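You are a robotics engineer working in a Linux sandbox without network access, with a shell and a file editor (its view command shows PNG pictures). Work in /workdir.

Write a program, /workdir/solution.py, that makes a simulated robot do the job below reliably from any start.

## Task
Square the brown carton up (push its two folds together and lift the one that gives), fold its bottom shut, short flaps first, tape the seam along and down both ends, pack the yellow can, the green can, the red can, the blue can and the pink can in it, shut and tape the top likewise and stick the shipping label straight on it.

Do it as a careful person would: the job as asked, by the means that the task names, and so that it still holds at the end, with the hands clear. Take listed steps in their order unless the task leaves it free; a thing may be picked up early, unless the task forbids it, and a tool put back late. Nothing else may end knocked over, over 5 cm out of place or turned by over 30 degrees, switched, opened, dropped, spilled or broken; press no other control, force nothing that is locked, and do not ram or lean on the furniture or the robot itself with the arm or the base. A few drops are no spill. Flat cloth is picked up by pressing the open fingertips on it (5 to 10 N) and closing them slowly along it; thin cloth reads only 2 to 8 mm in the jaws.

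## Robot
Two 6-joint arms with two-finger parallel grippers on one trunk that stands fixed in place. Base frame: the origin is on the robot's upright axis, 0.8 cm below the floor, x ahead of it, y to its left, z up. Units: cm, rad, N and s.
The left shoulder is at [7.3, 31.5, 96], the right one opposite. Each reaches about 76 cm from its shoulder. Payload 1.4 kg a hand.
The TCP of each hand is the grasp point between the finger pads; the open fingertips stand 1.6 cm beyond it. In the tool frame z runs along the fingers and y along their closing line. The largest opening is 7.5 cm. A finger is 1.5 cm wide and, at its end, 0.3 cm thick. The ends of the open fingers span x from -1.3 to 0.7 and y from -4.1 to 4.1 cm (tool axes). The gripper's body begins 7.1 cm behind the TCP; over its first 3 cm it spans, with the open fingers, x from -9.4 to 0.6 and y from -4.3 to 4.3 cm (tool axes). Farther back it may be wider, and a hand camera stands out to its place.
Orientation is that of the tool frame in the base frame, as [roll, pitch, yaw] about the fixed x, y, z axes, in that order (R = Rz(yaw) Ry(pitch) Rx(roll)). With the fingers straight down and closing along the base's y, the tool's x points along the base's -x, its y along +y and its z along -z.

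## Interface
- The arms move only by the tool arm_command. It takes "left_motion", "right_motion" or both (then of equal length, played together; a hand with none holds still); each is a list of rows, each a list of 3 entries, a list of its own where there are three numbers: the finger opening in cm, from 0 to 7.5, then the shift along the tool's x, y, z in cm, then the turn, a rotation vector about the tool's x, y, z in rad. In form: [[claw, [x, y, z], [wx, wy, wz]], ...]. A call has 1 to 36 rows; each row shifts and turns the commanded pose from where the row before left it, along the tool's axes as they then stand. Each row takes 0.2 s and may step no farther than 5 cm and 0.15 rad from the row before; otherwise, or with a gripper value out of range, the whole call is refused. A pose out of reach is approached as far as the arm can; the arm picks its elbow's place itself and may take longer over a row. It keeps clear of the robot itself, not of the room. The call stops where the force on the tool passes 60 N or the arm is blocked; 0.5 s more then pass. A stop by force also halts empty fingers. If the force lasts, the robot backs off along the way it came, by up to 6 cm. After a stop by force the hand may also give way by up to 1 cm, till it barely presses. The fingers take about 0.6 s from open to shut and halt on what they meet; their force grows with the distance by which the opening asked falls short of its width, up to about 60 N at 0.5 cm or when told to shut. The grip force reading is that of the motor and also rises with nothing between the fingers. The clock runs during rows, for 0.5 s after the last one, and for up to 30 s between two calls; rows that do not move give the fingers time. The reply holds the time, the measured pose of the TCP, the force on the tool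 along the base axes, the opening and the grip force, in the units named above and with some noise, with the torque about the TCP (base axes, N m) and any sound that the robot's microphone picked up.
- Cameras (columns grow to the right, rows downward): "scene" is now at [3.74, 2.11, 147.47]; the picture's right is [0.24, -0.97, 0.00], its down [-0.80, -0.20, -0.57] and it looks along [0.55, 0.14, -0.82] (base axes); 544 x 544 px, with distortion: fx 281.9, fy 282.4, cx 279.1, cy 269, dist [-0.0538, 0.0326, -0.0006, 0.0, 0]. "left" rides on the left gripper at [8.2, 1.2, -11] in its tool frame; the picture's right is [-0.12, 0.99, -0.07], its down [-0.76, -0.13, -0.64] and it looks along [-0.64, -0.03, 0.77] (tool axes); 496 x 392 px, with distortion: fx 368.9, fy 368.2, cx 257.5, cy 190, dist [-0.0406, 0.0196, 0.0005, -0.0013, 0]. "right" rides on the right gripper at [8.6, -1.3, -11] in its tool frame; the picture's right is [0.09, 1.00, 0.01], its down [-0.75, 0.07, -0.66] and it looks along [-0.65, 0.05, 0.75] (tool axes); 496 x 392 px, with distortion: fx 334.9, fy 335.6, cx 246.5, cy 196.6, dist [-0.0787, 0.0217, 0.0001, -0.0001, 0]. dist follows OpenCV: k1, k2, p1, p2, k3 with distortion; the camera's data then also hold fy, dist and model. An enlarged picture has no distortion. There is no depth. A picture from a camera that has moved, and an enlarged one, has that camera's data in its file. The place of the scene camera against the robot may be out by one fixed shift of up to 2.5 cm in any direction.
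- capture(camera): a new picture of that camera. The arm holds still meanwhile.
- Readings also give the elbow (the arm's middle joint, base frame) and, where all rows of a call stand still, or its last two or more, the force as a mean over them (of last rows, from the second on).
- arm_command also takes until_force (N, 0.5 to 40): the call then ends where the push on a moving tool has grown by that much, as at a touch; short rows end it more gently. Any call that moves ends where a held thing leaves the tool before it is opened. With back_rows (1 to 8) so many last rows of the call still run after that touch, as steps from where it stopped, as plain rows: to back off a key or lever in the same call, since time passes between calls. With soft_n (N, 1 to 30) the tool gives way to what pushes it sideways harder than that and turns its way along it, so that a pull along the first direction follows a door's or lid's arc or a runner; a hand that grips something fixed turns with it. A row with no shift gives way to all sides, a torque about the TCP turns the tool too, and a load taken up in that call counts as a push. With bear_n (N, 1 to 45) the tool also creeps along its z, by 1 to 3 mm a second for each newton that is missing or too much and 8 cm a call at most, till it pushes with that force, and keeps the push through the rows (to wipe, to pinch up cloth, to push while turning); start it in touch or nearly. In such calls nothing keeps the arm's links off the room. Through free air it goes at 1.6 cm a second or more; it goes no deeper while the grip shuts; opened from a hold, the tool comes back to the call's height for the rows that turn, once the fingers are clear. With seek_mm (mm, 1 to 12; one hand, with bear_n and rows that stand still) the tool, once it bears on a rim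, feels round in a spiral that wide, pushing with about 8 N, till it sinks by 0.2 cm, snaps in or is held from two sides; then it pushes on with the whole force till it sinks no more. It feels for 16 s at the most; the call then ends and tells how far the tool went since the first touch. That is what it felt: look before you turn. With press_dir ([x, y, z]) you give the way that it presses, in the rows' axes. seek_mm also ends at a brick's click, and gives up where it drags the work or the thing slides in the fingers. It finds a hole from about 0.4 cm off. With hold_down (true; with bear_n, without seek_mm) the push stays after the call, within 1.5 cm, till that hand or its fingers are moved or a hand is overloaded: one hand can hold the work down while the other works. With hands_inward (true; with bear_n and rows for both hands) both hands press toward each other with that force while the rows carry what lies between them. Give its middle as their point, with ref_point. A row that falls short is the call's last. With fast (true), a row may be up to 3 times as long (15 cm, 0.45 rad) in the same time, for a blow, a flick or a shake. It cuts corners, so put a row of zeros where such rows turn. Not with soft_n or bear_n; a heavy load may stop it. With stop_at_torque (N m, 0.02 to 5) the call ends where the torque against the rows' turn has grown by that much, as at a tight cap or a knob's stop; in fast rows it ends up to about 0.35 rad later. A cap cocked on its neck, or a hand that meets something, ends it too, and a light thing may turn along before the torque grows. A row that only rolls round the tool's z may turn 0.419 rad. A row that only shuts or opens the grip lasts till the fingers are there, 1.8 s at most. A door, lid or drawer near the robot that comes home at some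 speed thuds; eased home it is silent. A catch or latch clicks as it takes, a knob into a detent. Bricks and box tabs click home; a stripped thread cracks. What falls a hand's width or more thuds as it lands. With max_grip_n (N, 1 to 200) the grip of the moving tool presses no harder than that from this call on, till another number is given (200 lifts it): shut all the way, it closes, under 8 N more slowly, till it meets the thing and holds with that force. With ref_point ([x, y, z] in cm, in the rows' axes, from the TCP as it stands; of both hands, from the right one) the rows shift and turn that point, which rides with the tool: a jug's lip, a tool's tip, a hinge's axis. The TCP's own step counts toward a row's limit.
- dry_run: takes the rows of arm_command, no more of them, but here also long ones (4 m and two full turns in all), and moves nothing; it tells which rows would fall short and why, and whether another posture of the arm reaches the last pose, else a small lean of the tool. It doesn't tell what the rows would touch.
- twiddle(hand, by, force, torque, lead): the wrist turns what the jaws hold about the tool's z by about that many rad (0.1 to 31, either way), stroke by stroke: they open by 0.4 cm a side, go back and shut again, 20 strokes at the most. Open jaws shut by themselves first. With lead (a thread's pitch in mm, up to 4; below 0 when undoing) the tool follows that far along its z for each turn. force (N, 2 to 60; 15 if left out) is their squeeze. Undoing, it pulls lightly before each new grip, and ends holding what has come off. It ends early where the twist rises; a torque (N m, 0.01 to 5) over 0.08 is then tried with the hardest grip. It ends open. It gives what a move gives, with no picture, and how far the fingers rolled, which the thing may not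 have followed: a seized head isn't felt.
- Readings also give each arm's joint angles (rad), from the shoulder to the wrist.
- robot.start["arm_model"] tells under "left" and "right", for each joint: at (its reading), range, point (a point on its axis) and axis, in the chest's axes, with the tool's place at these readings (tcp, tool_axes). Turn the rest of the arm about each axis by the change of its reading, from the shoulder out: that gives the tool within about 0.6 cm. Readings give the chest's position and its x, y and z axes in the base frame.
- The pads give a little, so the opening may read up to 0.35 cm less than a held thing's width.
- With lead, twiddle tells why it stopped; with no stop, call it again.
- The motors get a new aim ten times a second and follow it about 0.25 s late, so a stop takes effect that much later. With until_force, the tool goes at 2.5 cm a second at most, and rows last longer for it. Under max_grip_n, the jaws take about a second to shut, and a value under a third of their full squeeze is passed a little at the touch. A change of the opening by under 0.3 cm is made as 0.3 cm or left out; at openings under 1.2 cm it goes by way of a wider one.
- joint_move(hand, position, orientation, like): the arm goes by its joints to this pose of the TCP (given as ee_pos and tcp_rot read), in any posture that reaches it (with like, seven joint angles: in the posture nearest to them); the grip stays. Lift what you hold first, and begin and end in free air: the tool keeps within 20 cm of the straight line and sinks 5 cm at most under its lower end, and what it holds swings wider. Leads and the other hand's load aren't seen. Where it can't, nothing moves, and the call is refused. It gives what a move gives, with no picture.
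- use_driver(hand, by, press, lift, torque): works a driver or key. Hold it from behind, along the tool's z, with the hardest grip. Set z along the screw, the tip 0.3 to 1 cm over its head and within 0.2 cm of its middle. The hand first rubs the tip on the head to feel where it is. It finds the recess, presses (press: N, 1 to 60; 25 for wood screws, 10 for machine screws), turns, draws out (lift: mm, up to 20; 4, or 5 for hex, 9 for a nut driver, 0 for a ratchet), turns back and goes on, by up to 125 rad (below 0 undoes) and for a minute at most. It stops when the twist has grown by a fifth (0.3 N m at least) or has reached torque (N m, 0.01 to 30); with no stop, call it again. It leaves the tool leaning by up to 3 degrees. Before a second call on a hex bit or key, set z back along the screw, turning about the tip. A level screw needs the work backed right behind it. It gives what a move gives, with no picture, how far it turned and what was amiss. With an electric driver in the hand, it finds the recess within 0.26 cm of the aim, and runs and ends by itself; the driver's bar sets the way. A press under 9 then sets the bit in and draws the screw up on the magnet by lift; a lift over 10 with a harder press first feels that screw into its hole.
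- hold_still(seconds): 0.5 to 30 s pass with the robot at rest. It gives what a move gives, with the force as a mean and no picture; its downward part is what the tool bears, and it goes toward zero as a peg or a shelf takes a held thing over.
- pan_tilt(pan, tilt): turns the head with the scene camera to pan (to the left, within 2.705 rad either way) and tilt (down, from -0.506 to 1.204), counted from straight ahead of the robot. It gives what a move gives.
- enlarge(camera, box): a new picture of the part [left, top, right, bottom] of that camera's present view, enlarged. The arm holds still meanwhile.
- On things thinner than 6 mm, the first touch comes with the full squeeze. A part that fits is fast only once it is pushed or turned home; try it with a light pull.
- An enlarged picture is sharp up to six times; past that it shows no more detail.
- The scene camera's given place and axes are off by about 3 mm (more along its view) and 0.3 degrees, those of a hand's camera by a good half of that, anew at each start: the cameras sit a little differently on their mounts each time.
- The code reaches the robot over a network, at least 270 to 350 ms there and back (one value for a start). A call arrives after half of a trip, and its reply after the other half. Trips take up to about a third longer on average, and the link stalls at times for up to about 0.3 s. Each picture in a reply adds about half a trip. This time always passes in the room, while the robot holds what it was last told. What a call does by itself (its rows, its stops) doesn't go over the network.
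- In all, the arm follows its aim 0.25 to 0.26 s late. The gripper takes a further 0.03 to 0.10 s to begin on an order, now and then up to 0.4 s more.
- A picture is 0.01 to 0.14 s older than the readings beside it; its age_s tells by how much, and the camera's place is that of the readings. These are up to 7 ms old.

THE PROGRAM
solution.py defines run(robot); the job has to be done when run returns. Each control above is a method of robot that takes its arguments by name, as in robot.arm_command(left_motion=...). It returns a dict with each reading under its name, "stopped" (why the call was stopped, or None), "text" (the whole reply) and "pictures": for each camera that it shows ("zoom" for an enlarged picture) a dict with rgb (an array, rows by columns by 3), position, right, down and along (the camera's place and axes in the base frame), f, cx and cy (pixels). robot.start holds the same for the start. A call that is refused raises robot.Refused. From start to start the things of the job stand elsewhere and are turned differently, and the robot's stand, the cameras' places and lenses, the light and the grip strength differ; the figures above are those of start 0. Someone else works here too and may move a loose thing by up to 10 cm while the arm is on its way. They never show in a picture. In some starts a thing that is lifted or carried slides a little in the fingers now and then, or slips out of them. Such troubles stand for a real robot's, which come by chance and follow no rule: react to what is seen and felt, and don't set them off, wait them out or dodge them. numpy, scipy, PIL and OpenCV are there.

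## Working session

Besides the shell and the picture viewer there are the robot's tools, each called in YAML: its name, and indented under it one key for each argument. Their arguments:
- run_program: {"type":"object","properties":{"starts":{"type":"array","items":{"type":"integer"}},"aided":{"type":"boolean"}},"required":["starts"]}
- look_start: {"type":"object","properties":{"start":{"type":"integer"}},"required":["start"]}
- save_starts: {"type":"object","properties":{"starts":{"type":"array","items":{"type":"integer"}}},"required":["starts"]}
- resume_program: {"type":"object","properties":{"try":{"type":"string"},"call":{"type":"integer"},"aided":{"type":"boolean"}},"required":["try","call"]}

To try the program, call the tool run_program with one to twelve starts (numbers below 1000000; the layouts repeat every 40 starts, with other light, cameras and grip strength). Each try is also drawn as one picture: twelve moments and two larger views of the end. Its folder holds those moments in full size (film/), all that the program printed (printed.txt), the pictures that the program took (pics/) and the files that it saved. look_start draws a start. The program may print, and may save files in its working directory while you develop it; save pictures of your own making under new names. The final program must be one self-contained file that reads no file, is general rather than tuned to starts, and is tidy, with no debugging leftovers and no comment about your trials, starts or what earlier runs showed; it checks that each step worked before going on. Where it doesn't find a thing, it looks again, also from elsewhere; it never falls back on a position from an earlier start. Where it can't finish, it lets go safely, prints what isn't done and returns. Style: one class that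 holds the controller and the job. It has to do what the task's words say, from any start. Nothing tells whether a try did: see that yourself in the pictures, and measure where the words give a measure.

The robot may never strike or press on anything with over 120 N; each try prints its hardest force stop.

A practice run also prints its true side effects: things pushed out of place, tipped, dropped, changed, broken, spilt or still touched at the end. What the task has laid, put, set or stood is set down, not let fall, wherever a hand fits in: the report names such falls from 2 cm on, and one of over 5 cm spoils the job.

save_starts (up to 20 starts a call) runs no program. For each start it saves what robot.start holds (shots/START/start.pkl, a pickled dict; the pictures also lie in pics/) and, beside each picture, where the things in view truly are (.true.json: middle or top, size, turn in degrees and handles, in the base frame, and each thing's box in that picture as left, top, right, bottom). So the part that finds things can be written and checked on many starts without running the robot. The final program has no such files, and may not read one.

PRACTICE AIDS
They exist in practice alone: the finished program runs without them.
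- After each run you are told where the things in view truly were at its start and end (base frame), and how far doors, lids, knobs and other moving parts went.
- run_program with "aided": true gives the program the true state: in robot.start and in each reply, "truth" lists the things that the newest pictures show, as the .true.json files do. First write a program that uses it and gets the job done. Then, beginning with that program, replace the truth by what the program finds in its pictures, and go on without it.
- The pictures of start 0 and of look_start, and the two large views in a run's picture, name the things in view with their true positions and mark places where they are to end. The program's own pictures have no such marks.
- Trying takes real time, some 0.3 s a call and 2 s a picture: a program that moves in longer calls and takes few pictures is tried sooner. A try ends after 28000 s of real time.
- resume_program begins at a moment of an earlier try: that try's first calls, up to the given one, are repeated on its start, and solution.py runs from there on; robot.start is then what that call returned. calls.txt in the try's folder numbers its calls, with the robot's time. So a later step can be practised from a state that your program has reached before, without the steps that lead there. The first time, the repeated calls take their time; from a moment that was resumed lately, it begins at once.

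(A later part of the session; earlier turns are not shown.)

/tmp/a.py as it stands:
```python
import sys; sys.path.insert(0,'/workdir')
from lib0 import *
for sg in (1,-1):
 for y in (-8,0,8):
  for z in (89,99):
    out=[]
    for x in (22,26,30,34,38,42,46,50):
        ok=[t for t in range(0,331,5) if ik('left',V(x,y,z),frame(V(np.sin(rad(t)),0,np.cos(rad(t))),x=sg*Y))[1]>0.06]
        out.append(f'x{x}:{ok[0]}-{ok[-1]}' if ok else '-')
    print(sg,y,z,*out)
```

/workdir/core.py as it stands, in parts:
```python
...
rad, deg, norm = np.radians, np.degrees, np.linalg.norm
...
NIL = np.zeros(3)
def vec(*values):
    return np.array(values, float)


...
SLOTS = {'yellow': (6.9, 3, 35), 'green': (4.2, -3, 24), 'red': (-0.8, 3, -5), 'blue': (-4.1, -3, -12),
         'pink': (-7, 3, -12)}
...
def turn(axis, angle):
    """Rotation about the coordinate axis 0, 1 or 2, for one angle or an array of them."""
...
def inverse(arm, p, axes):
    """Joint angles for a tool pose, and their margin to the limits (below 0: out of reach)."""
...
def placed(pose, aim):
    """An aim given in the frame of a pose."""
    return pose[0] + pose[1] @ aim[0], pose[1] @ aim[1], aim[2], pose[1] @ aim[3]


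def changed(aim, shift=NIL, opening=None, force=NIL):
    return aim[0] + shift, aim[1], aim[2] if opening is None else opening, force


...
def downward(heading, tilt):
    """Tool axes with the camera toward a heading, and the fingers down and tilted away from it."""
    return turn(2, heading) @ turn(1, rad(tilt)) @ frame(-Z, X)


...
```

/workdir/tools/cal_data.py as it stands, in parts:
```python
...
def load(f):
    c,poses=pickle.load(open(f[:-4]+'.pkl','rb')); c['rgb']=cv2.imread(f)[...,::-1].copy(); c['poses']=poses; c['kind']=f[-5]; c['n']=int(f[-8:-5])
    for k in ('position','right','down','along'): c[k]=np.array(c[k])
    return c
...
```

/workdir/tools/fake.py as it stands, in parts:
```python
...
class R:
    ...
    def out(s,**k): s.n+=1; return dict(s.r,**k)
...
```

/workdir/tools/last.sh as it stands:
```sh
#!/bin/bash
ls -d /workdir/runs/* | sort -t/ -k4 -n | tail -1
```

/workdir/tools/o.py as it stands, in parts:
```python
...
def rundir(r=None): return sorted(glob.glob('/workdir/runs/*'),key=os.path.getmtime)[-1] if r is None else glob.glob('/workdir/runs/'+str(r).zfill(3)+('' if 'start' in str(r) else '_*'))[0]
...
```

```bash
cd /workdir && cat src/50_square.py src/55_fold.py src/60_tape.py
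```

```text
    # ------------------------------------------------------------------ squaring up

    @staticmethod
    def at_fold(hand, x, z, force=NIL):
        """Shut fingers that point down and in at a fold of the flat carton."""
        return touch(vec(x, 0, z), frame(-SIDE[hand] * X - Z, -Y), 0, force)

    def squaring_zone(self, pose):
        """Balls that cover the room needed to slide the flat carton to a pose, open it and work on it."""
        sheet = np.array([(x, y, 0.5) for x in np.linspace(-9, 24, 9) for y in np.linspace(-11.5, 11.5, 7)])
        sweep = np.vstack([p + sheet @ axes.T for p, axes in (between(self.carton, pose, t) for t in (0.35, 0.7, 1))])
        overhang = pose[0] + np.array([(-18, y, 9) for y in range(-12, 13, 4)]) @ pose[1].T
        arms = [self.balls_at(hand, placed(pose, self.at_fold(hand, x, 0.8))) for hand, x in zip(HANDS, (-12, 27))]
        return (np.vstack([sweep, overhang, self.bench + 16 * Z, arms[0][0], arms[1][0]]),
                np.r_[[2.5] * (len(sweep) + len(overhang)), 18, arms[0][1], arms[1][1]])

    def squaring_place(self):
        """The place for the flat carton that is near the bench and has the fewest things in the way."""
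        def cost(pose):
            gaps = self.gaps(self.squaring_zone(pose), 'table', 'carton')
            return (sum(4 * (gap < 0.7) if name in SLOTS else 30 * max(0.3 - gap, 0) for name, gap in gaps.items())
                    + 100 * max(0.35 - self.margin('left', placed(pose, self.at_fold('left', -11, 0))), 0)
                    + norm(pose[0] - self.bench - 4 * Y) + 0.3 * abs(deg(yaw_of(pose)) + 90))

        return min(((self.bench + vec(x, y, 0), turn(2, rad(yaw))) for x in (-1, 1, 3, 5) for y in range(-2, 19, 2)
                    for yaw in (-105, -97, -90, -83, -75)), key=cost)

    def make_room(self):
        """Stands cans aside that are in the way, and slides the flat carton to where both hands get at its folds."""
        def press(hand, height, force=0):
            point = vec(7.5 + 11 * SIDE[hand], -3, height)
            to_base = (ARMS[hand][1] - self.carton[0]) @ self.carton[1] - point
            return touch(point, downward(np.arctan2(to_base[1], to_base[0]), 15), 0, -force * Z)

        place = self.squaring_place()
        zone = self.squaring_zone(place)
        self.log('place', place[0], deg(yaw_of(place)), {k: round(float(v), 1) for k, v in self.gaps(zone, 'table', 'carton').items() if v < 1})  #DEV
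        for colour in sorted(SLOTS, key=lambda name: -self.cans[name][1]):
            if self.gaps(zone)[colour] < 0.7:
                self.shift_can(colour, zone)
        self.approach(**{hand: lambda hand=hand: press(hand, 6) for hand in HANDS})
        self.move_both(self.carton, press, [(1,), (0.8, 7)])
        self.move(**{hand: [placed(between(self.carton, place, t), press(hand, 0.8, 7)) for t in np.linspace(0, 1, 7)]
                     for hand in HANDS})
        self.move_both(place, press, [(1,), (8,)])
        self.carton = place

    def approach(self, **aims):
        """Takes the hands to aims in the carton's frame, and follows if the carton has been moved meanwhile."""
        for _ in range(4):
            before = self.carton
            for hand, aim in aims.items():
                self.travel(hand, aim(), self.carton)
            self.see_carton()
            if norm(self.carton[0] - before[0]) + 10 * norm(self.carton[1][0] - before[1][0]) < 1.2:
                return
        raise RuntimeError('the carton does not stay in its place')

    def open_carton(self):
        """Pushes the folds together and lifts the one that gives till the carton is past square."""
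        def brace(force):
            return self.at_fold('left', -10.6, level['left'], vec(force, 0, -3))

        def lift(angle, force):
            fold = 10.2 * X + turn(1, -rad(angle)) @ X * 15
            return self.at_fold('right', fold[0], level['right'] + fold[2], -force * unit(fold + 10.6 * X))

        outside = {'left': -12, 'right': 27}
        self.approach(**{hand: lambda hand=hand: self.at_fold(hand, outside[hand], 8) for hand in HANDS})
        self.move(self.carton, **{hand: self.at_fold(hand, outside[hand], -0.2, -2 * Z) for hand in HANDS})
        level = {hand: self.tip(hand)[2] - self.table for hand in HANDS}
        self.log('level', level)  #DEV
        self.move(self.carton, 0.5, left=[self.at_fold('left', x, level['left'] + 0.1) for x in (-12, -10.6)],
                  right=[self.at_fold('right', x, level['right'] + 0.5) for x in (27, 25.7)])
        for squeeze in (30, 37, 44):
            self.move(self.carton, left=brace(squeeze), right=lift(2, squeeze), dwell=1)
            self.move(self.carton, 0.4, left=[brace(squeeze), brace(0.6 * squeeze)],
                      right=[lift(8, squeeze), lift(18, 0.6 * squeeze)])
            self.show('lifted')  #DEV
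            self.shear = 20
            self.see_carton()
            if self.shear > 12:
                break
        else:
            raise RuntimeError('the fold does not give')
        easing = [(angle, np.interp(angle, (30, 50, 70), (11, 7, 5))) for angle in np.linspace(30, 104, 8)]
        self.move(self.carton, 1, left=[brace(force * np.cos(rad(angle) / 2.5)) for angle, force in easing],
                  right=[lift(*step) for step in easing], dwell=2)
        self.show('104'); self.snap('104', self.carton[0] + 7 * Z, 25)  #DEV
        self.move(self.carton, 1, left=brace(0), right=[lift(angle, force) for angle, force in ((90, 2), (75, 1), (60, 0))])
        self.move(self.carton, left=[self.at_fold('left', -12, 1.5), self.at_fold('left', -14, 8)],
                  right=[changed(lift(60, 0), vec(3, 0, 1.5)), changed(lift(60, 0), vec(6, 0, 6))])
        self.shear = 55
        self.see_carton()

    def stand_carton_up(self):
        """Takes the lying tube by its upper bottom flap and tips it onto its top flaps."""
        def pinch(tipped, pitch, lift, opening=0):
            fingers = turn(0, -rad(pitch)) @ Z
            hinge = vec(WIDTH * np.cos(rad(self.shear)), -HEIGHT - FLAP, WIDTH * np.sin(rad(self.shear)))
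            return (vec(0, foot, lift) + turn(0, -rad(tipped)) @ hinge - 5.5 * fingers, frame(fingers, X), opening, NIL)

        foot = HEIGHT / 2 + FLAP
        self.park('left')
        self.approach(right=lambda: changed(pinch(0, 120, 0.5, 4), -5.5 * Y))
        self.move(self.carton, 2, right=[changed(pinch(0, 120, -0.8, 4), -4.5 * Y), pinch(0, 120, -2.3, 4)])
        self.move(self.carton, 0.5, right=pinch(0, 115, 0.3), dwell=1)
        if self.opening('right') < 0.12:
            raise RuntimeError('the fingers missed the flap')
        axes = turn(2, rad(-45 - self.shear / 2))
        goal = (self.bench - axes @ vec(WIDTH / 2 * np.cos(rad(self.shear)), foot + WIDTH / 2 * np.sin(rad(self.shear)), 0), axes)
        self.move(step=2, right=[placed(between(self.carton, goal, t), pinch(tipped, pitch, 1.5))
                                 for tipped, pitch, t in ((20, 118, 0.2), (38, 135, 0.6), (60, 160, 1))])
        self.move(goal, 1, right=[pinch(60, 160, 0), pinch(75, 160, 0), pinch(90, 158, 0)])
        self.grip(5, 'right')
        self.nudge('right', -6 * self.aim['right'][1][:, 2])
        self.stance, self.carton = 'bottom up', (self.bench + (HEIGHT + FLAP) * Z, axes)
        self.see_carton()

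    def true_carton_up(self):
        """Shears the standing tube by its short flaps until it springs back to square."""
        def pinch(hand, shear, height, opening):
            half = turn(2, rad(shear - 90) / 2)
            return half.T @ X * SIDE[hand] * LENGTH / 2 + (6 + height) * Z, half @ frame(0.3 * Y - Z, -Y), opening, NIL

        beyond = 50
        for _ in range(4):
            self.approach(**{hand: lambda hand=hand: placed((NIL, turn(2, rad(self.shear - 90) / 2)), pinch(hand, self.shear, 5, 5))
                             for hand in HANDS[::-1]})
            self.move_both((self.carton[0], self.carton[1] @ turn(2, rad(self.shear - 90) / 2)), pinch, [(self.shear, 4, 5), (self.shear, 0, 5)])
            self.grip(0, *HANDS)
            if min(map(self.opening, HANDS)) < 0.12:
                raise RuntimeError('the fingers missed a flap')
            way = np.sign(90 - self.shear)
            self.carton, self.shear = (self.bench + vec(-2, 0, HEIGHT + FLAP), turn(2, -np.pi / 2)), 90
            self.move_both(self.carton, pinch, [(90, 1, 0), (90 + way * beyond / 2, 1, 0), (90 + way * beyond, 1, 0)], spin=0.08, dwell=2)
            self.snap('sheared', self.carton[0])  #DEV
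            self.move_both(self.carton, pinch, [(90 + way * beyond / 2, 1, 0), (90, 1, 0), (90, 0, 0)], spin=0.08)
            self.grip(4, *HANDS)
            self.move_both(self.carton, pinch, [(90, 5, 4)])
            self.see_carton()
            if abs(self.shear - 90) < 4:
                return
            beyond = beyond + 6 if np.sign(90 - self.shear) == way else 30
        raise RuntimeError('the carton does not stay square')

    # ------------------------------------------------------------------ folding

    def fold_bottom_short_flaps(self):
        """Folds both at once, and then so far into the carton that they spring back to level."""
        def fork(hand, angle, radius=6.3, force=0):
            return on_flap(SIDE[hand] * X, angle, radius, force, np.interp(angle, (60, 80), (4, 0)))

        def poke(hand, angle, radius=3.6, force=0):
            return on_flap(SIDE[hand] * X, angle, radius, force, 0, np.interp(angle, (90, 140), (8, 2)))

        self.approach(**{hand: lambda hand=hand: fork(hand, -12, 9.5) for hand in HANDS})
        self.move_both(self.carton, fork, [(-12, 9), (-12,), (-5,)] + [(a, 6.3, min(a / 5, 3)) for a in range(0, 101, 5)], step=0.6)
        self.move_both(self.carton, lambda hand, a: on_flap(SIDE[hand] * X, a, 6.3), [(85,), (65,), (45,)])
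        self.move_both(self.carton, poke, [(45,)])
        self.flaps[:2] = 65
        self.see_carton()
        for deepest in (150, 160, 165):
            angles = np.linspace(55, deepest, 10)
            self.move_both(self.carton, poke, [(a, 3.6, np.interp(a, (60, 120), (0, 4))) for a in angles], step=1, dwell=2)
            self.move_both(self.carton, poke, [(a,) for a in angles[::-2]] + [(45, 4), (20, 10)])
            self.flaps[:2] = 92
            self.see_carton()
            if self.flaps[:2].min() > 88:
                return
        raise RuntimeError('the short flaps do not stay down')

    def turn_carton(self, goal):
        """Leads the carton by a long flap to a pose."""
        def reach(grasp):
            return self.margin(grasp[0], *[placed(pose, changed(grasp[1], 5 * Z)) for pose in poses])

        poses = [between(self.carton, goal, t) for t in np.linspace(0, 1, 7)]
        hand, pinch = max(((hand, (vec(x, y * WIDTH / 2, 6), frame(lean * X - Z, camera * X), 5, NIL))
                           for hand, x, y, lean, camera in product(HANDS, (-5, 5), (-1, 1), (-0.5, 0.5), (-1, 1))), key=reach)
        self.park(OTHER[hand])
        self.approach(**{hand: lambda: changed(pinch, 5 * Z)})
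        self.move(self.carton, **{hand: [changed(pinch, 4 * Z), pinch]})
        self.grip(0, hand)
        self.move(**{hand: [placed(pose, changed(pinch, opening=0)) for pose in poses]})
        self.grip(5, hand)
        self.nudge(hand, 5 * Z)
        self.carton = goal
        self.see_carton()

    @staticmethod
    def long_fork(hand, angle, radius=6.3, force=0, give=0, opening=None):
        """The aim for folding the long flap on the hand's own side."""
        opening = np.interp(angle, (60, 80), (3.5, 0)) if opening is None else opening
        tilt, lean = (np.interp(angle, (0, 45), (18, 26)), 0.25) if hand == 'left' else (28, 0.2)
        return on_flap(-SIDE[hand] * Y, angle, radius, force, opening, tilt, lean, give * np.cos(rad(angle)))

    def fold_bottom_long_flaps(self):
        """Creases one after the other, while the other hand keeps the carton from sliding."""
        fork = self.long_fork
        stroke = [(a, np.interp(a, (80, 95), (5, 8))) for a in (15, 30, 45, 60, 70, 80, 90, 95)]
        self.approach(**{hand: lambda hand=hand: fork(hand, 0, 9.5, give=-1.5) for hand in HANDS})
        self.move(self.carton, right=[fork('right', 0, give=-1.2), fork('right', 0)],
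                  left=[fork('left', 0, 3.5, give=-0.8), fork('left', 0, 3.5)])
        self.move(self.carton, 0.8, right=[fork('right', a, 6.3, f, 0.7) for a, f in stroke],
                  left=[fork('left', 0, 3.5, f * max(np.cos(rad(a)), 0)) for a, f in stroke], dwell=1)
        self.snap('right', self.carton[0])  #DEV
        self.move(self.carton, 2, right=[fork('right', a, opening=0) for a in (75, 60, 45, 30)] + [fork('right', 20, 3.2, opening=0)],
                  left=[fork('left', 0, 3.5, give=-1), fork('left', 0, give=-1.2)])
        self.flaps[2] = 48
        self.see_carton()
        self.move(self.carton, 0.8, left=fork('left', 0),
                  right=[fork('right', a, 3.2, f, opening=0) for a, f in ((45, 2), (60, 6), (75, 9), (92, 14))])
        anchor = fork('right', 92, 3.2, 14)
        self.move(self.carton, 0.8, left=[fork('left', a, 6.3, f, 1) for a, f in stroke],
                  right=[changed(anchor, force=anchor[3] + f * max(np.cos(rad(a)), 0) * Y) for a, f in stroke], dwell=1)
        self.snap('left', self.carton[0])  #DEV
        self.move(self.carton, 2, left=[fork('left', a, opening=0) for a in (75, 60, 45, 30)] + [fork('left', 20, 9, opening=0)],
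                  right=[fork('right', a, 3.2, opening=0) for a in (75, 60, 45, 30)] + [fork('right', 0, 9, opening=0)])
        self.flaps[3] = 48
        self.see_carton()
        if self.flaps[2:].min() < 35:
            raise RuntimeError('the long flaps are not creased')

    def turn_carton_over(self):
        """Lifts it between a left fingertip, as the pivot, and the open right fingers, which roll it round."""
        def pivot(height, gap=0, force=0):
            way = turn(1, -rad(np.interp(height, (12, 29), (20, 60)))) @ -Z
            return touch(vec(0, wall + gap, height), frame(0.4 * way - Y, -X - way[0] * Z), 0, -force * Y)

        def roller(height, roll, tilt, gap=0, force=0):
            axes = turn(0, -rad(tilt)) @ turn(1, rad(roll + 12)) @ frame(Y, X)
            return touch(vec(0, -wall - gap - 2.6 * np.sin(rad(tilt)), height), axes, 5, force * Y)

        wall, start, top, end, squeeze = (WIDTH + BOARD) / 2, 11.4, 29, 7.6, 10
        down = (-(HEIGHT + FLAP) * Z, EYE)
        self.approach(left=lambda: placed(down, pivot(start + 2, 4)), right=lambda: placed(down, roller(start + 2, 0, 18, 4)))
        foot, goal = (self.carton[0] + down[0], self.carton[1]), (self.bench, turn(2, rad(-16)))
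        self.move(foot, 0.7, left=[pivot(start, 2), pivot(start), pivot(start, 0, squeeze)],
                  right=[roller(start, 0, 18, 2), roller(start, 0, 18), roller(start, 0, 18, 0, squeeze)], dwell=1)
        self.show('squeezed')  #DEV
        self.move(left=[placed(foot, pivot(20, 0, squeeze)), placed(goal, pivot(top, 0, squeeze))],
                  right=[placed(foot, roller(20, 0, 13, 0, squeeze)), placed(goal, roller(top, 0, 0, 0, squeeze))])
        self.show('lifted'); self.snap('lifted', goal[0] + 29 * Z)  #DEV
        self.move(goal, right=[roller(top, roll, 0, 0, squeeze) for roll in range(30, 181, 30)])
        self.show('rolled'); self.snap('rolled', goal[0] + 29 * Z)  #DEV
        self.move(goal, left=[pivot(height, 0, squeeze) for height in (18, end + 1)],
                  right=[roller(height, 180, 20, 0, squeeze) for height in (18, end + 1)])
        self.move(goal, 0.5, left=[pivot(end - 0.3, 0, squeeze), pivot(end - 0.3)],
                  right=[roller(end - 0.3, 180, 20, 0, squeeze), roller(end - 0.3, 180, 20)])
        self.move(goal, left=[pivot(end, 2), pivot(end + 6, 4)], right=[roller(end, 180, 20, 2), roller(end + 6, 180, 20, 4)])
        self.stance, self.flaps = 'upright', np.zeros(4)
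        self.carton, self.shear = (goal[0] + (HEIGHT + BOARD) * Z, goal[1]), 180 - self.shear
        self.see_carton()

    # ------------------------------------------------------------------ taping

    def take_gun(self):
        grasp = (GUN_GRIP, frame(vec(0.28, 0, -0.96), X), 5.5, NIL)
        for _ in range(4):
            before = self.gun
            self.travel('right', changed(grasp, 9 * Z), self.gun)
            self.see_gun('right')
            if norm(self.gun[0] - before[0]) < 1.5:
                self.move(self.gun, 2, right=[changed(grasp, 5 * Z), grasp])
                self.grip(0, 'right')
                if 1.5 < self.opening('right') < 3:
                    self.hold_gun_at(*grasp[:2])
                    for part in GUN_PARTS:
                        del self.obstacles[part]
                    self.nudge('right', 13 * Z)
                    return
                self.grip(5.5, 'right')
                self.nudge('right', 9 * Z)
        raise RuntimeError('the tape gun could not be gripped')

    def hold_gun_at(self, p, axes):
        """Notes the tool's pose in the gun's frame."""
        self.held['right'] = {'grasp': (p, axes, 0, NIL), 'tip': (GUN_ROLLER - p) @ axes, 'weight': 4.5,
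                              'middle': (vec(2, -0.5, 0) - p) @ axes,
                              'balls': np.c_[(GUN_BALLS[:, :3] - p) @ axes, GUN_BALLS[:, 3]]}

    def put_gun_back(self):
        grasp = self.held['right']['grasp']
        self.travel('right', changed(grasp, 11 * Z), self.gun)
        self.move(self.gun, right=changed(grasp, 1.5 * Z))
        self.move(self.gun, 0.5, right=changed(grasp, 0.3 * Z))
        self.held['right'] = None
        self.move(self.gun, right=grasp, dwell=2)
        self.grip(5, 'right')
        self.nudge('right', 9 * Z)
        self.see_gun('right')

    def roller_at(self, x, z, lean, along=0, up=0):
        """The aim (carton frame) with the roller over the seam and the handle leaning toward the robot."""
        axes = turn(1, -rad(lean)) @ np.c_[-Z, X, -Y]
        aim = placed((vec(x, 0, z) - axes @ GUN_ROLLER, axes), self.held['right']['grasp'])
        return changed(aim, force=vec(along, 0, up))

    def roll(self, *waypoints, step=0.5, dwell=0):
        """Moves the gun while the left hand leans against its push; gives the roller's x and z, and the replies."""
        hold, along = self.aim['left'], self.carton[1][:, 0]
        aims = [placed(self.carton, self.roller_at(*waypoint)) for waypoint in waypoints]
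        text = self.move(step=step, dwell=dwell, right=aims,
                         left=[changed(hold, force=hold[3] * Z - along * (aim[3] @ along)) for aim in aims])
        x, y, z = (self.tip('right') - self.carton[0]) @ self.carton[1]
        self.log('roll', vec(*waypoints[-1]), 'at', vec(x, y, z), 'F', (self.push('right') @ self.carton[1]).round())  #DEV
        return x, z, text

    @staticmethod
    def across_seam(height, opening, force=0):
        """The left hand's aim with one fingertip on each long flap, at the near end."""
        return touch(vec(-6.5, 0, height + 0.2), frame(0.3 * X - Z, -X), opening, -force * Z)

    def hold_flaps_shut(self):
        self.approach(left=lambda: self.across_seam(8.5, 7.5))
        self.move(self.carton, 1, dwell=3, left=[self.across_seam(*waypoint) for waypoint in (
            (7, 7.5), (3.6, 7.5), (2, 6.3, 4), (1, 5.7, 8), (0, 5.5, 24), (0, 3, 24))])

    def tape_seam(self):
        """With the flaps held shut: up the far end, along the seam and down the near end, feeling for both edges."""
        def beside_seam(height, force=0):
            return touch(vec(-2, 6.3, height + 0.2), self.long_fork('left', 90)[1], 0, -force * Z)

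        self.flaps[:] = 90
        self.see_carton()
        self.travel('right', self.roller_at(14.5, 3, 12), self.carton)
        self.snap('gun', self.tip('right') + 8 * Z, 14)  #DEV
        self.move(self.carton, right=[self.roller_at(14, -6, 8), self.roller_at(12.4, -6, 8)])
        wall = self.roll((11.8, -6, 8, -5), dwell=2)[0]
        wall = self.roll((wall, -5, 8, -5, 1), (wall, -1, 14, -4.5, 1), step=0.4)[0]
        for height in np.arange(-0.5, 4, 0.4):
            x, top, _ = self.roll((wall, height, 14, -4.5, 1), step=0.2)
            if x < wall - 1:
                break
        x, top, _ = self.roll((x, top, 14, -1, -5))
        top = self.roll((wall - 5, top, 5, -1, -6))[1]
        self.move(left=[changed(self.aim['left']), changed(self.aim['left'], 3 * Z - self.carton[1][:, 0])])
        self.move(self.carton, left=[changed(beside_seam(3), vec(-4, 1, 0)), beside_seam(3), beside_seam(0), beside_seam(0, 20)])
        self.snap('hold2', self.carton[0], 16)  #DEV
        top = self.roll((0, top, 20, -1, -6), (-8, top, 42, -1, -6), step=0.6)[1]
        for place in np.arange(-9.5, -16, -0.5):
            x, z, _ = self.roll((place, top, 45, -1, -6), step=0.25)
            if z < top - 0.8:
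                break
        x = self.roll((x, top - 2, 47, 0, -1.5), (x, top - 2.3, 47, 4, -1.5), step=0.4)[0]
        x, z, _ = self.roll((x, top - 7.2, 47, 4.5, -1.5), step=0.4)
        for out, down, lean in ((1.2, 0.3, 45), (1.5, 2, 40), (1.7, 3.2, 36), (2.5, 3.2, 30), (3.5, 3.2, 22)):
            if 'snap' in self.roll((x - out, z - down, lean), step=0.7)[2]:
                break
        else:
            raise RuntimeError('the tape was not cut')
        self.roll((-15.5, z, 35), (-15.5, 5, 35), step=1.5)
        self.move(self.carton, left=[beside_seam(0), beside_seam(7)])
```

```bash
cd /workdir && cat x/a.py x/stubs.py tools/fake.py tools/b.py tools/o.py
```

```text
#include x/stubs.py
def job(s):
    s.picture()
    for f in (s.take_gun,s.hold_flaps_shut,s.tape_seam,s.put_gun_back,lambda:s.park('left'),s.see_carton,s.turn_carton_over):
        f(); s.save(f.__name__)
    s.park('right')
    for c in SLOTS: s.pack_can(c); s.save(c)
def _note(s):
    p,A=s.carton; sh=rad(s.shear)
    if s.stance=='lying':
        lo,hi=-10.6+min(0,15.2*np.cos(sh)),10.6+max(0,15.2*np.cos(sh)); h=15.2*np.sin(sh)+0.8; s.obstacles['carton']=(p+A@vec((lo+hi)/2,0,h/2),A,vec((hi-lo)/2,13.1,h/2))
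    else:
        up=max(0.4,7.5*np.cos(rad(abs(s.flaps).min()))); h=p[2]-s.table; s.obstacles['carton']=(p+(up-h)/2*Z,A,vec(10.9+7.6*abs(np.cos(sh)),7.9,(up+h)/2))
def _carton(s):
    if s.carton is not None:
        _note(s); s.picture(at=s.obstacles['carton'][0],half=26 if s.stance=='lying' else 21); s.tell('see')
        if 'FAKE' in globals(): return
    T=s.truth(); t=T['brown carton inside']; yaw=rad(t['yaw'])
    if s.carton is not None and np.cos(yaw-yaw_of(s.carton))<0: yaw+=np.pi
    for k,f in (('left',1),('right',1),('back',-1)):
        if f'brown carton {k} wall' in T: s.shear=90+f*(T[f'brown carton {k} wall']['now']-90)
    A=turn(2,yaw); top=vec(*t['top']); sh=rad(s.shear)
    if s.stance=='lying': s.carton=(top+A@vec(0,4.93,-7.9),A)
    else:
        p=top+A@vec(7.6*np.cos(sh)*(1 if s.stance=='bottom up' else -1),7.6*np.sin(sh)-7.6,0); p[2]=s.table+(18.6 if s.stance=='bottom up' else 11.4); s.carton=(p,A)
        for k,v in T.items():
            if ('bottom flap' if s.stance=='bottom up' else 'top flap') in k:
                d=(vec(*v['pivot'])-p)@A; s.flaps[int(d[0]>0) if abs(d[0])>abs(d[1]) else 2+int(d[1]>0)]=v['now']
    _note(s); s.log('   carton',s.carton[0],round(deg(yaw_of(s.carton))),s.shear,s.flaps)
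def _can(s,c,cam):
    s.picture(cam); t=s.truth().get(c+' can')
    if t and 'FAKE' not in globals(): s.note_can(c,vec(*t['centre'][:2],t['foot_top_z'][1]))
def _gun(s,cam='scene'):
    s.picture(cam); t=s.truth()['red tape gun']; s.gun=p,A=vec(*t['centre']),turn(2,rad(t['yaw']))
    for k,(m,h) in GUN_PARTS.items(): s.obstacles[k]=(p+A@m,A,h)
def _survey(s):
    _gun(s); T=s.truth(); t=T['red can']; s.table=t['foot_top_z'][0]; s.can_radius=t['size'][0]/2; s.stance='lying'; s.shear=2; s.flaps=np.zeros(4); s.carton=None; _carton(s); s.cans={}
    s.obstacles['table']=(vec(60,0,s.table-5),EYE,vec(45,90,5)); s.bench=vec(41,0,s.table); s.gun_home=s.gun
    for c in SLOTS: t=T[c+' can']; s.note_can(c,vec(*t['centre'][:2],t['foot_top_z'][1]))
    t=T['shipping label']; s.label=p,A=vec(*t['centre']),turn(2,rad(t['yaw']+90)); s.obstacles['feeder']=(p+A@vec(2.55,0,-3.75),A,vec(5.9,6,3.75))
Dev.see_carton,Dev.see_can,Dev.see_gun,Dev.survey=_carton,_can,_gun,_survey
Dev.inside_table=lambda s,p:min(p[0]-26,62-p[1])
#!/usr/bin/env python3
# kinematic pre-check of the dev build: fake.py [run dir with pictures]; scene pictures are re-projections of that run's last scene picture
import os,sys,glob,shutil
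os.environ['OMP_NUM_THREADS']='1'
shutil.rmtree('/tmp/fk',True); os.makedirs('/tmp/fk'); os.chdir('/tmp/fk')
G={'FAKE':True}; exec(open('/workdir/solution.py').read(),G); globals().update(G)
src=sys.argv[1] if len(sys.argv)>1 else '065_start18'; f=sorted(glob.glob(f'/workdir/runs/{src}*/p*s.jpg') or glob.glob('/workdir/runs/065_start18/p*s.jpg'))[-1]
C=pickle.load(open(f[:-4]+'.pkl','rb')); C['rgb']=cv2.imread(f)[...,::-1].copy(); TR=list({t['name']:t for g in sorted(glob.glob(f'/workdir/runs/{src}*/truth*')) if not STATE or int(g[-8:-5])<=STATE['n']+1 for t in json.load(open(g))}.values())
raw=lambda c:dict(rgb=c['rgb'],position=c['position'],right=c['axes'][:,0],along=c['axes'][:,2],f=c['focus'][0],fy=c['focus'][1],cx=c['centre'][0],cy=c['centre'][1],dist=c['k'])
class R:
    class Refused(Exception): pass
    def __init__(s):
        s.start=dict(STATE['reading']) if STATE else pickle.load(open('/workdir/shots/18/start.pkl','rb')); s.r=dict(s.start,stopped=None,text='',truth=TR); s.n=STATE['n'] if STATE else 0
        s.c=dict(STATE['commanded']) if STATE else {h:(vec(*s.r[h+'_ee_pos']),Rotation.from_euler('xyz',s.r[h+'_tcp_rot']).as_matrix()) for h in HANDS}
    def out(s,**k): s.n+=1; return dict(s.r,**k)
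    def arm_command(s,**kw):
        n=len(next(v for k,v in kw.items() if 'motion' in k)); out=[]; assert 0<n<=36; s.r['t']+=0.2*n+0.85
        for i in range(n):
            Q=[]; m=[]
            for h in HANDS:
                if h+'_motion' in kw:
                    w,d,o=kw[h+'_motion'][i]; p,A=s.c[h]; s.c[h]=(p+A@d,A@rotation(o)); s.r[h+'_opening']=w; assert 0<=w<=7.5,w
                q,mm=inverse(ARMS[h],*s.c[h]); m.append(mm); Q.append(arm_balls(ARMS[h],q[None],hand_balls(s.r[h+'_opening'])))
            g=norm(Q[0][0][0][:,None]-Q[1][0][0],axis=-1)-Q[0][1][:,None]-Q[1][1]
            out.append((g.min(),min((box_gap(P,b)-r).min() for P,r in Q for b in TRUNK),*m,*np.unravel_index(g.argmin(),g.shape)))
        out=np.array(out)
        if out[:,:2].min()<0.7 or out[:,2:4].min()<0.06: print(s.n+1,[f'{f.name}:{f.lineno}' for f in traceback.extract_stack()][3:-3],'gap,body,margins',out[:,:4].min(0),'pair',out[out[:,0].argmin(),4:],'rows',out[:,:4].argmin(0),n)
        D=s.dev; names=' '.join(f.name for f in traceback.extract_stack())
        for h in HANDS:
            if s.r[h+'_opening']==0: s.r[h+'_opening']=2*D.can_radius if '_can' in names and h=='left' else 2.17 if h=='right' and('gun' in names or 'tape' in names) else 0.25
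        for h in HANDS:
            p,A=forward(ARMS[h],D.posture[h]-D.joint_error(h,D.posture[h]-D.joint_offset[h])); s.r[h+'_ee_pos']=p.tolist(); s.r[h+'_tcp_rot']=Rotation.from_matrix(A).as_euler('xyz').tolist()
        return s.out()
    def capture(s,camera): return s.out(pictures={camera:raw(C)})
    def enlarge(s,camera,box):
        k=544/(box[2]-box[0]); c=dict(C,rgb=cv2.resize(C['rgb'][box[1]:box[3],box[0]:box[2]],(544,544),interpolation=cv2.INTER_CUBIC),focus=C['focus']*k,centre=(C['centre']+.5-box[:2])*k-.5)
        return s.out(pictures={'zoom':raw(c)})
    def joint_move(s,hand,position,orientation): s.c[hand]=(vec(*position),Rotation.from_euler('xyz',orientation).as_matrix()); return s.out()
    def __getattr__(s,k): return lambda **kw:s.out()
ini=Dev.__init__
def init(s,r,st): r.dev=s; ini(s,r,st)
Dev.__init__=init; Dev.show=Dev.tell=lambda *a,**k:None
G['run'](R()); print(''.join(l[:900] for l in open('log.txt') if 'FAILED' in l or 'UNREACH' in l or 'POINT end' in l))
#!/usr/bin/env python3
# b.py x/file.py [run call] -> dev build ; b.py final -> clean build.  Always writes core.py (dev classes) for offline use
import sys,base64,glob,re,os
os.chdir('/workdir'); rd=lambda f:open(f).read() if os.path.exists(f) else ''
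code=''.join(rd(f) for f in sorted(glob.glob('src/[0-9]*.py')))
for k in ('CONSTANTS','HELPERS','INIT'): code=code.replace('#'+k+'\n',rd(f'src/{k.lower()}.py'))
open('core.py','w').write(code+rd('src/dev.py'))
if len(sys.argv)<2: sys.exit()
if sys.argv[1]=='final': code=re.sub(r'^.*#DEV\n','',code,flags=re.M)
else:
    st='STATE=None\n'
    if len(sys.argv)>2:
        d=glob.glob('runs/'+sys.argv[2]+('' if 'start' in sys.argv[2] else '*'))[0]
        import zlib
        st='import zlib\nSTATE=pickle.loads(zlib.decompress(base64.b64decode(%r)))\n'%base64.b64encode(zlib.compress(open(f'{d}/state_{sys.argv[3]}.pkl','rb').read())).decode()
    src=re.sub(r'^#include (\S+)$',lambda m:rd(m.group(1)),rd(sys.argv[1]),flags=re.M)
    code+=rd('src/dev.py')+st+src+'\nrun=guarded(job)\n'
compile(code,'s','exec'); open('solution.py','w').write(code)
import sys,glob,os; sys.path.insert(0,'/workdir'); os.environ['OMP_NUM_THREADS']='1'
from core import *
def rundir(r=None): return sorted(glob.glob('/workdir/runs/*'),key=os.path.getmtime)[-1] if r is None else glob.glob('/workdir/runs/'+str(r).zfill(3)+('' if 'start' in str(r) else '_*'))[0]
def loadf(f):
    c=pickle.load(open(f[:-4]+'.pkl','rb')); c['rgb']=cv2.imread(f)[...,::-1].copy(); t=os.path.dirname(f)+'/truth_'+os.path.basename(f)[1:-5]+'.json'
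    c['truth']={a['name']:a for a in json.load(open(t))} if os.path.exists(t) else {}; return c
def loadp(run,n): return loadf(glob.glob(rundir(run)+'/p%03d?.jpg'%n)[0])
def shot_truth(k):
    return {t['name']:t for f in glob.glob(f'/workdir/shots/{k}/pics/*.true.json') for t in json.load(open(f))['things']}
def draw(im,c,P,col=(0,255,255),r=1):
    for u in project(c,np.array(P)).reshape(-1,2): cv2.circle(im,(int(u[0]*8),int(u[1]*8)),r*8,col,-1,cv2.LINE_AA,3)
def sheet(ims,cols,size=None,f='/tmp/m.jpg'):
    ims=[cv2.resize(i,size,interpolation=cv2.INTER_AREA) for i in ims] if size else list(ims); ims+=[ims[0]*0]*(-len(ims)%cols)
    cv2.imwrite(f,np.vstack([np.hstack(ims[i:i+cols]) for i in range(0,len(ims),cols)]))
```

```bash
cd /workdir && sed -i "s/stopped=None,text='',truth=TR/stopped=None,text='',truth=TR/; s/        return s.out()\n    def capture/XX/" tools/fake.py && python3 - <<'E'
s=open('tools/fake.py').read()
s=s.replace("as_euler('xyz').tolist()\n        return s.out()","as_euler('xyz').tolist()\n        return s.out(text='heard: snap' if 'tape_seam' in names else '')")
open('tools/fake.py','w').write(s)
E
python3 tools/b.py x/a.py 070 162 && time python3 tools/fake.py 070
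```

```text
208 ['tape_seam:1086', 'roll:1047', 'move:381', 'play:355'] gap,body,margins [11.19  0.36  0.69  0.89] pair [ 0. 17.] rows [0 1 0 0] 2
209 ['tape_seam:1086', 'roll:1047', 'move:381', 'play:355'] gap,body,margins [11.21 -0.15  0.69  0.89] pair [ 0. 17.] rows [0 1 0 0] 2
210 ['tape_seam:1089', 'roll:1047', 'move:381', 'play:355'] gap,body,margins [11.32 -0.78  0.57  0.78] pair [ 0. 17.] rows [5 6 8 8] 9
211 ['tape_seam:1090', 'roll:1047', 'move:381', 'play:355'] gap,body,margins [12.35 -0.38  0.56  0.61] pair [ 9. 11.] rows [12 12 12 12] 13
212 ['tape_seam:1092', 'roll:1047', 'move:381', 'play:355'] gap,body,margins [12.7  -1.27  0.61  0.65] pair [ 0. 17.] rows [1 1 0 0] 2
213 ['tape_seam:1096', 'roll:1047', 'move:381', 'play:355'] gap,body,margins [10.43  0.58  0.66  0.68] pair [ 0. 11.] rows [8 0 0 0] 10
225 ['turn_carton_over:980', 'approach:796', 'travel:468', 'play:355'] gap,body,margins [23.73  6.66  0.26  0.02] pair [17. 17.] rows [17 17  0 17] 18
227 ['turn_carton_over:982', 'move:381', 'play:355'] gap,body,margins [11.19  6.64  0.2   0.02] pair [17. 17.] rows [11  0 11  0] 13
[254] FAILED RuntimeError: the left arm does not reach
[254] CHECKPOINT end t 510.55

real	0m2.264s
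user	0m2.195s
sys	0m0.044s
```

```bash
cd /workdir && cat > /tmp/t.py <<'E'
from tools.o import *
st=pickle.load(open(rundir('070')+'/state_162.pkl','rb'))
T=st['table']; print(T,st['cans'])
for cx,cy,yaw in ((41,0,-16),(41,5,-16),(39,8,-16),(39,8,-30)):
  car=(vec(cx,cy,T+11.5),turn(2,rad(yaw))); print(cx,cy,yaw)
  for c,(x,y,t) in SLOTS.items():
    slot=(vec(x,y,7.6+0.74-11.1),downward(np.pi,t),0,NIL)
    print('  ',c,[round(inverse(st['arm']['left'],*placed(car,changed(slot,h*Z))[:2])[1],2) for h in (0,10,15,21)], inverse(st['arm']['left'],*placed(car,changed(slot,21*Z))[:2])[0])
E
PYTHONPATH=. python3 /tmp/t.py
```

```text
Traceback (most recent call last):
  File "/tmp/t.py", line 1, in <module>
    from tools.o import *
  File "/workdir/tools/o.py", line 2, in <module>
    from core import *
  File "/workdir/core.py", line 11, in <module>
    import cv2
ModuleNotFoundError: No module named 'cv2'
```

resume_program:
  try: "070_start18"
  call: 162
  aided: true

```text
start 18: the program ran to its end; ended at 412 s after 36 calls; force stops 0; side effects: order box back bottom is still touched; order gun is still touched; picture: runs/071_start18/film.png
truly, at the start (base frame, cm): brown carton middle [42.5, 0.7, 73.6], turned -96.0 degrees; yellow can middle [58.5, 15.8, 77.7], turned 12.0 degrees; brown carton inside top [37.6, 1.2, 81.3], turned -96.0 degrees; green can middle [29.7, 30.5, 77.7], turned 168.0 degrees; red can middle [50.8, 28.5, 77.7], turned -164.0 degrees; blue can middle [43.2, 36.8, 77.7], turned 90.0 degrees; pink can middle [58.2, 24.2, 77.7], turned -165.0 degrees; shipping label middle [49.8, -45.8, 80.9], turned -96.0 degrees; red tape gun middle [33.6, -42.0, 76.3], turned -100.0 degrees; label feeder middle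 [52.3, -46.0, 77.2], turned -96.0 degrees; brown carton right bottom flap middle [31.7, -16.3, 73.9], turned to -0.0 degrees (shut 90.0, open 0.0); brown carton right wall middle [40.7, -17.2, 73.9], turned to 2.0 degrees (shut 90.0, open 0.0); brown carton back bottom flap middle [31.6, -13.2, 74.5], turned to 0.0 degrees (shut 90.0, open 0.0); brown carton back wall middle [41.0, -14.2, 74.5], turned to 178.0 degrees (shut 90.0, open 0.0); brown carton right top flap middle [49.6, -18.1, 73.9], turned to -0.0 degrees (shut 90.0, open 0.0); brown carton back top flap middle [50.3, -15.2, 74.5], turned to 0.0 degrees (shut 90.0, open 0.0)
truly, at the end (base frame, cm): brown carton middle [37.5, -9.2, 86.6], turned -16.0 degrees; yellow can middle [58.5, 15.8, 77.7], turned 12.0 degrees; brown carton inside top [39.6, -1.8, 91.5], turned -16.0 degrees; green can middle [29.7, 30.5, 77.7], turned 168.0 degrees; red can middle [54.0, 35.3, 77.7], turned -154.0 degrees; blue can middle [43.2, 36.8, 77.7], turned 90.0 degrees; pink can middle [58.2, 24.2, 77.7], turned -165.0 degrees; shipping label middle [49.8, -45.8, 80.9], turned -96.0 degrees; brown carton back bottom flap middle [41.3, 1.8, 92.1], turned to 90.3 degrees (shut 90.0, open 0.0); brown carton back wall middle [42.3, 5.4, 86.6], turned to 92.6 degrees (shut 90.0, open 0.0); red tape gun middle [23.9, 3.5, 99.2], turned -3.0 degrees; brown carton left bottom flap middle [33.3, -0.2, 91.7], turned to 90.1 degrees (shut 90.0, open 0.0); brown carton front bottom flap middle [38.6, -5.5, 92.1], turned to 90.3 degrees (shut 90.0, open 0.0); brown carton right bottom flap middle [46.6, -3.6, 91.7], turned to 90.5 degrees (shut 90.0, open 0.0); brown carton left wall middle [29.6, 1.0, 86.6], turned to 87.4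 degrees (shut 90.0, open 0.0); brown carton right wall middle [50.2, -4.7, 86.6], turned to 87.4 degrees (shut 90.0, open 0.0)
truly, parts that move: brown carton right bottom flap turns from 90 (shut) to 0 (open) degrees: -0 at the start, -0 to 90.5 on the way, 90.5 at the end; brown carton right wall turns from 90 (shut) to 0 (open) degrees: 2 at the start, 2 to 87.4 on the way, 87.4 at the end; brown carton back bottom flap turns from 90 (shut) to 0 (open) degrees: 0 at the start, -10 to 90.3 on the way, 90.3 at the end; brown carton back wall turns from 90 (shut) to 0 (open) degrees: 178 at the start, 45 to 178 on the way, 92.6 at the end; brown carton right top flap turns from 90 (shut) to 0 (open) degrees: -0 at the start, -0 to 1.2 on the way, 1.2 at the end; brown carton back top flap turns from 90 (shut) to 0 (open) degrees: 0 at the start, -0.1 to 2.2 on the way, 1 at the end; brown carton left wall turns from 90 (shut) to 0 (open) degrees: 2 at the start, 2 to 135 on the way, 87.4 at the end; brown carton left bottom flap turns from 90 (shut) to 0 (open) degrees: 0 at the start, 0 to 156.4 on the way, 90.1 at the end
```

```bash
cd /workdir && cat $(tools/last.sh)/log.txt | grep -v "see TRUE"; echo $PYTHONPATH; sed -i '1s/.*/import sys; sys.path.insert(0,"\/workdir\/tools"); from o import */' /tmp/t.py; python3 /tmp/t.py
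```

```text
[168] CHECKPOINT take_gun t 342.0
[170]    carton [39.93 -1.41 92.  ] -17 87.4 [89.6 90.5 52.7 48.3]
[171] CHECKPOINT hold_flaps_shut t 349.6
[172]    carton [39.93 -1.7  92.  ] -16 87.4 [90.1 90.5 90.3 90.3]
[174] gun TRUE babo=90 frbo=90 lebo=90 leto=-1 lewa=87 ribo=90 ([37.4, -9.0, 86.6], -16.0, 90) [39.6, -1.6, 91.5]
[176] roll [11.8 -6.   8.  -5. ] at [10.74  0.16 -5.88] F [-4.  1. -1.]
[177] roll [10.74 -1.   14.   -4.5   1.  ] at [10.73  0.46 -0.12] F [-4.  0. -0.]
[178] roll [10.73 -0.5  14.   -4.5   1.  ] at [10.33  0.67  0.48] F [-4. -0. -0.]
[179] roll [10.73 -0.1  14.   -4.5   1.  ] at [7.84 1.36 1.17] F [-2. -0. -2.]
[180] roll [ 7.84  1.17 14.   -1.   -5.  ] at [ 5.27 -0.03  1.02] F [ 1.  1. -6.]
[181] roll [ 5.73  1.02  5.   -1.   -6.  ] at [ 5.04 -0.03  1.  ] F [-1.  0. -6.]
[184] hold2 TRUE babo=90 frbo=90 lebo=90 lewa=87 ribo=90 ([37.4, -9.1, 86.6], -16.0, 90) [39.5, -1.7, 91.5]
[186] roll [-8.  1. 42. -1. -6.] at [-8.5   0.15  0.92] F [-1. -1. -5.]
[187] roll [-9.5   0.92 45.   -1.   -6.  ] at [-9.99  0.24  0.96] F [-0.  0. -6.]
[188] roll [-10.     0.92  45.    -1.    -6.  ] at [-10.46   0.26   0.98] F [ 1.  1. -8.]
[189] roll [-10.5    0.92  45.    -1.    -6.  ] at [-10.9    0.22   1.03] F [ 1.  2. -8.]
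[190] roll [-11.     0.92  45.    -1.    -6.  ] at [-11.52   0.3    0.97] F [ 0.  1. -7.]
[191] roll [-11.5    0.92  45.    -1.    -6.  ] at [-14.11  -1.85  -3.15] F [ 2.  2. -3.]
[192] roll [-14.11  -1.38  47.     4.    -1.5 ] at [-12.31  -1.9   -1.54] F [ 3.  1. -1.]
[193] roll [-12.31  -6.28  47.     4.5   -1.5 ] at [-12.24  -0.46  -6.51] F [ 4.  0. -1.]
[194] roll [-13.44  -6.81  45.  ] at [-13.37  -0.26  -7.03] F [-0. -0.  1.]
[195] roll [-13.74  -8.51  40.  ] at [-13.71   0.14  -8.17] F [ 1.  1. -1.]
[196] roll [-13.94  -9.71  36.  ] at [-14.56   0.78  -8.99] F [ 1.  0. -0.]
[197] roll [-14.74  -9.71  30.  ] at [-15.58   1.19  -8.75] F [ 1.  1. -2.]
[198] roll [-15.74  -9.71  22.  ] at [-16.79   1.87  -8.06] F [ 2.  1. -3.]
[198] FAILED f(); s.save(f.__name__) | raise RuntimeError('the tape was not cut') | RuntimeError: the tape was not cut
[198] CHECKPOINT end t 412.1
73.4 {'yellow': array([58.5, 15.8, 81.9]), 'green': array([29.7, 30.5, 81.9]), 'red': array([54. , 36. , 81.9]), 'blue': array([43.2, 36.8, 81.9]), 'pink': array([58.2, 24.2, 81.9])}
41 0 -16
   yellow [np.float64(1.09), np.float64(0.78), np.float64(0.54), np.float64(0.21)] [0.63 0.67 0.82 1.09 1.76 0.3 ]
   green [np.float64(0.65), np.float64(0.33), np.float64(0.11), np.float64(-0.22)] [0.74 0.97 0.24 1.57 1.74 0.43]
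   red [np.float64(0.24), np.float64(-0.26), np.float64(-0.35), np.float64(-0.56)] [0.6  1.02 0.24 1.98 1.53 0.32]
   blue [np.float64(0.02), np.float64(-0.34), np.float64(-0.43), np.float64(-0.66)] [0.72 1.05 0.24 2.06 1.47 0.43]
   pink [np.float64(0.3), np.float64(-0.05), np.float64(-0.31), np.float64(-0.57)] [0.63 1.   0.24 2.11 1.49 0.35]
41 5 -16
   yellow [np.float64(1.32), np.float64(1.0), np.float64(0.79), np.float64(0.45)] [0.54 0.51 1.08 0.98 1.71 0.22]
   green [np.float64(0.98), np.float64(0.64), np.float64(0.4), np.float64(0.06)] [0.66 0.79 0.54 1.44 1.71 0.36]
   red [np.float64(0.37), np.float64(-0.0), np.float64(-0.37), np.float64(-0.47)] [0.52 0.99 0.24 2.01 1.54 0.24]
   blue [np.float64(0.23), np.float64(-0.16), np.float64(-0.46), np.float64(-0.55)] [0.65 1.02 0.24 2.09 1.49 0.36]
   pink [np.float64(0.39), np.float64(0.06), np.float64(-0.15), np.float64(-0.61)] [0.54 0.97 0.24 2.14 1.51 0.25]
39 8 -16
   yellow [np.float64(1.14), np.float64(1.06), np.float64(0.87), np.float64(0.63)] [0.5  0.36 1.29 0.91 1.69 0.19]
   green [np.float64(1.09), np.float64(0.74), np.float64(0.54), np.float64(0.27)] [0.64 0.54 0.96 1.26 1.7  0.33]
   red [np.float64(0.48), np.float64(0.14), np.float64(-0.08), np.float64(-0.51)] [0.48 0.96 0.24 2.04 1.55 0.2 ]
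   blue [np.float64(0.36), np.float64(0.02), np.float64(-0.2), np.float64(-0.59)] [0.62 0.99 0.24 2.13 1.49 0.33]
   pink [np.float64(0.48), np.float64(0.14), np.float64(-0.05), np.float64(-0.33)] [0.5  0.63 0.87 1.86 1.52 0.22]
39 8 -30
   yellow [np.float64(1.18), np.float64(1.06), np.float64(0.87), np.float64(0.63)] [ 0.5   0.39  1.25  0.91  1.55 -0.01]
   green [np.float64(1.13), np.float64(0.78), np.float64(0.58), np.float64(0.32)] [0.65 0.5  1.02 1.22 1.61 0.12]
   red [np.float64(0.45), np.float64(0.1), np.float64(-0.13), np.float64(-0.5)] [ 0.51  0.97  0.24  2.03  1.56 -0.02]
   blue [np.float64(0.36), np.float64(0.03), np.float64(-0.19), np.float64(-0.61)] [0.64 0.98 0.24 2.14 1.54 0.11]
   pink [np.float64(0.46), np.float64(0.12), np.float64(-0.07), np.float64(-0.37)] [ 0.5   0.68  0.78  1.9   1.57 -0.02]
```

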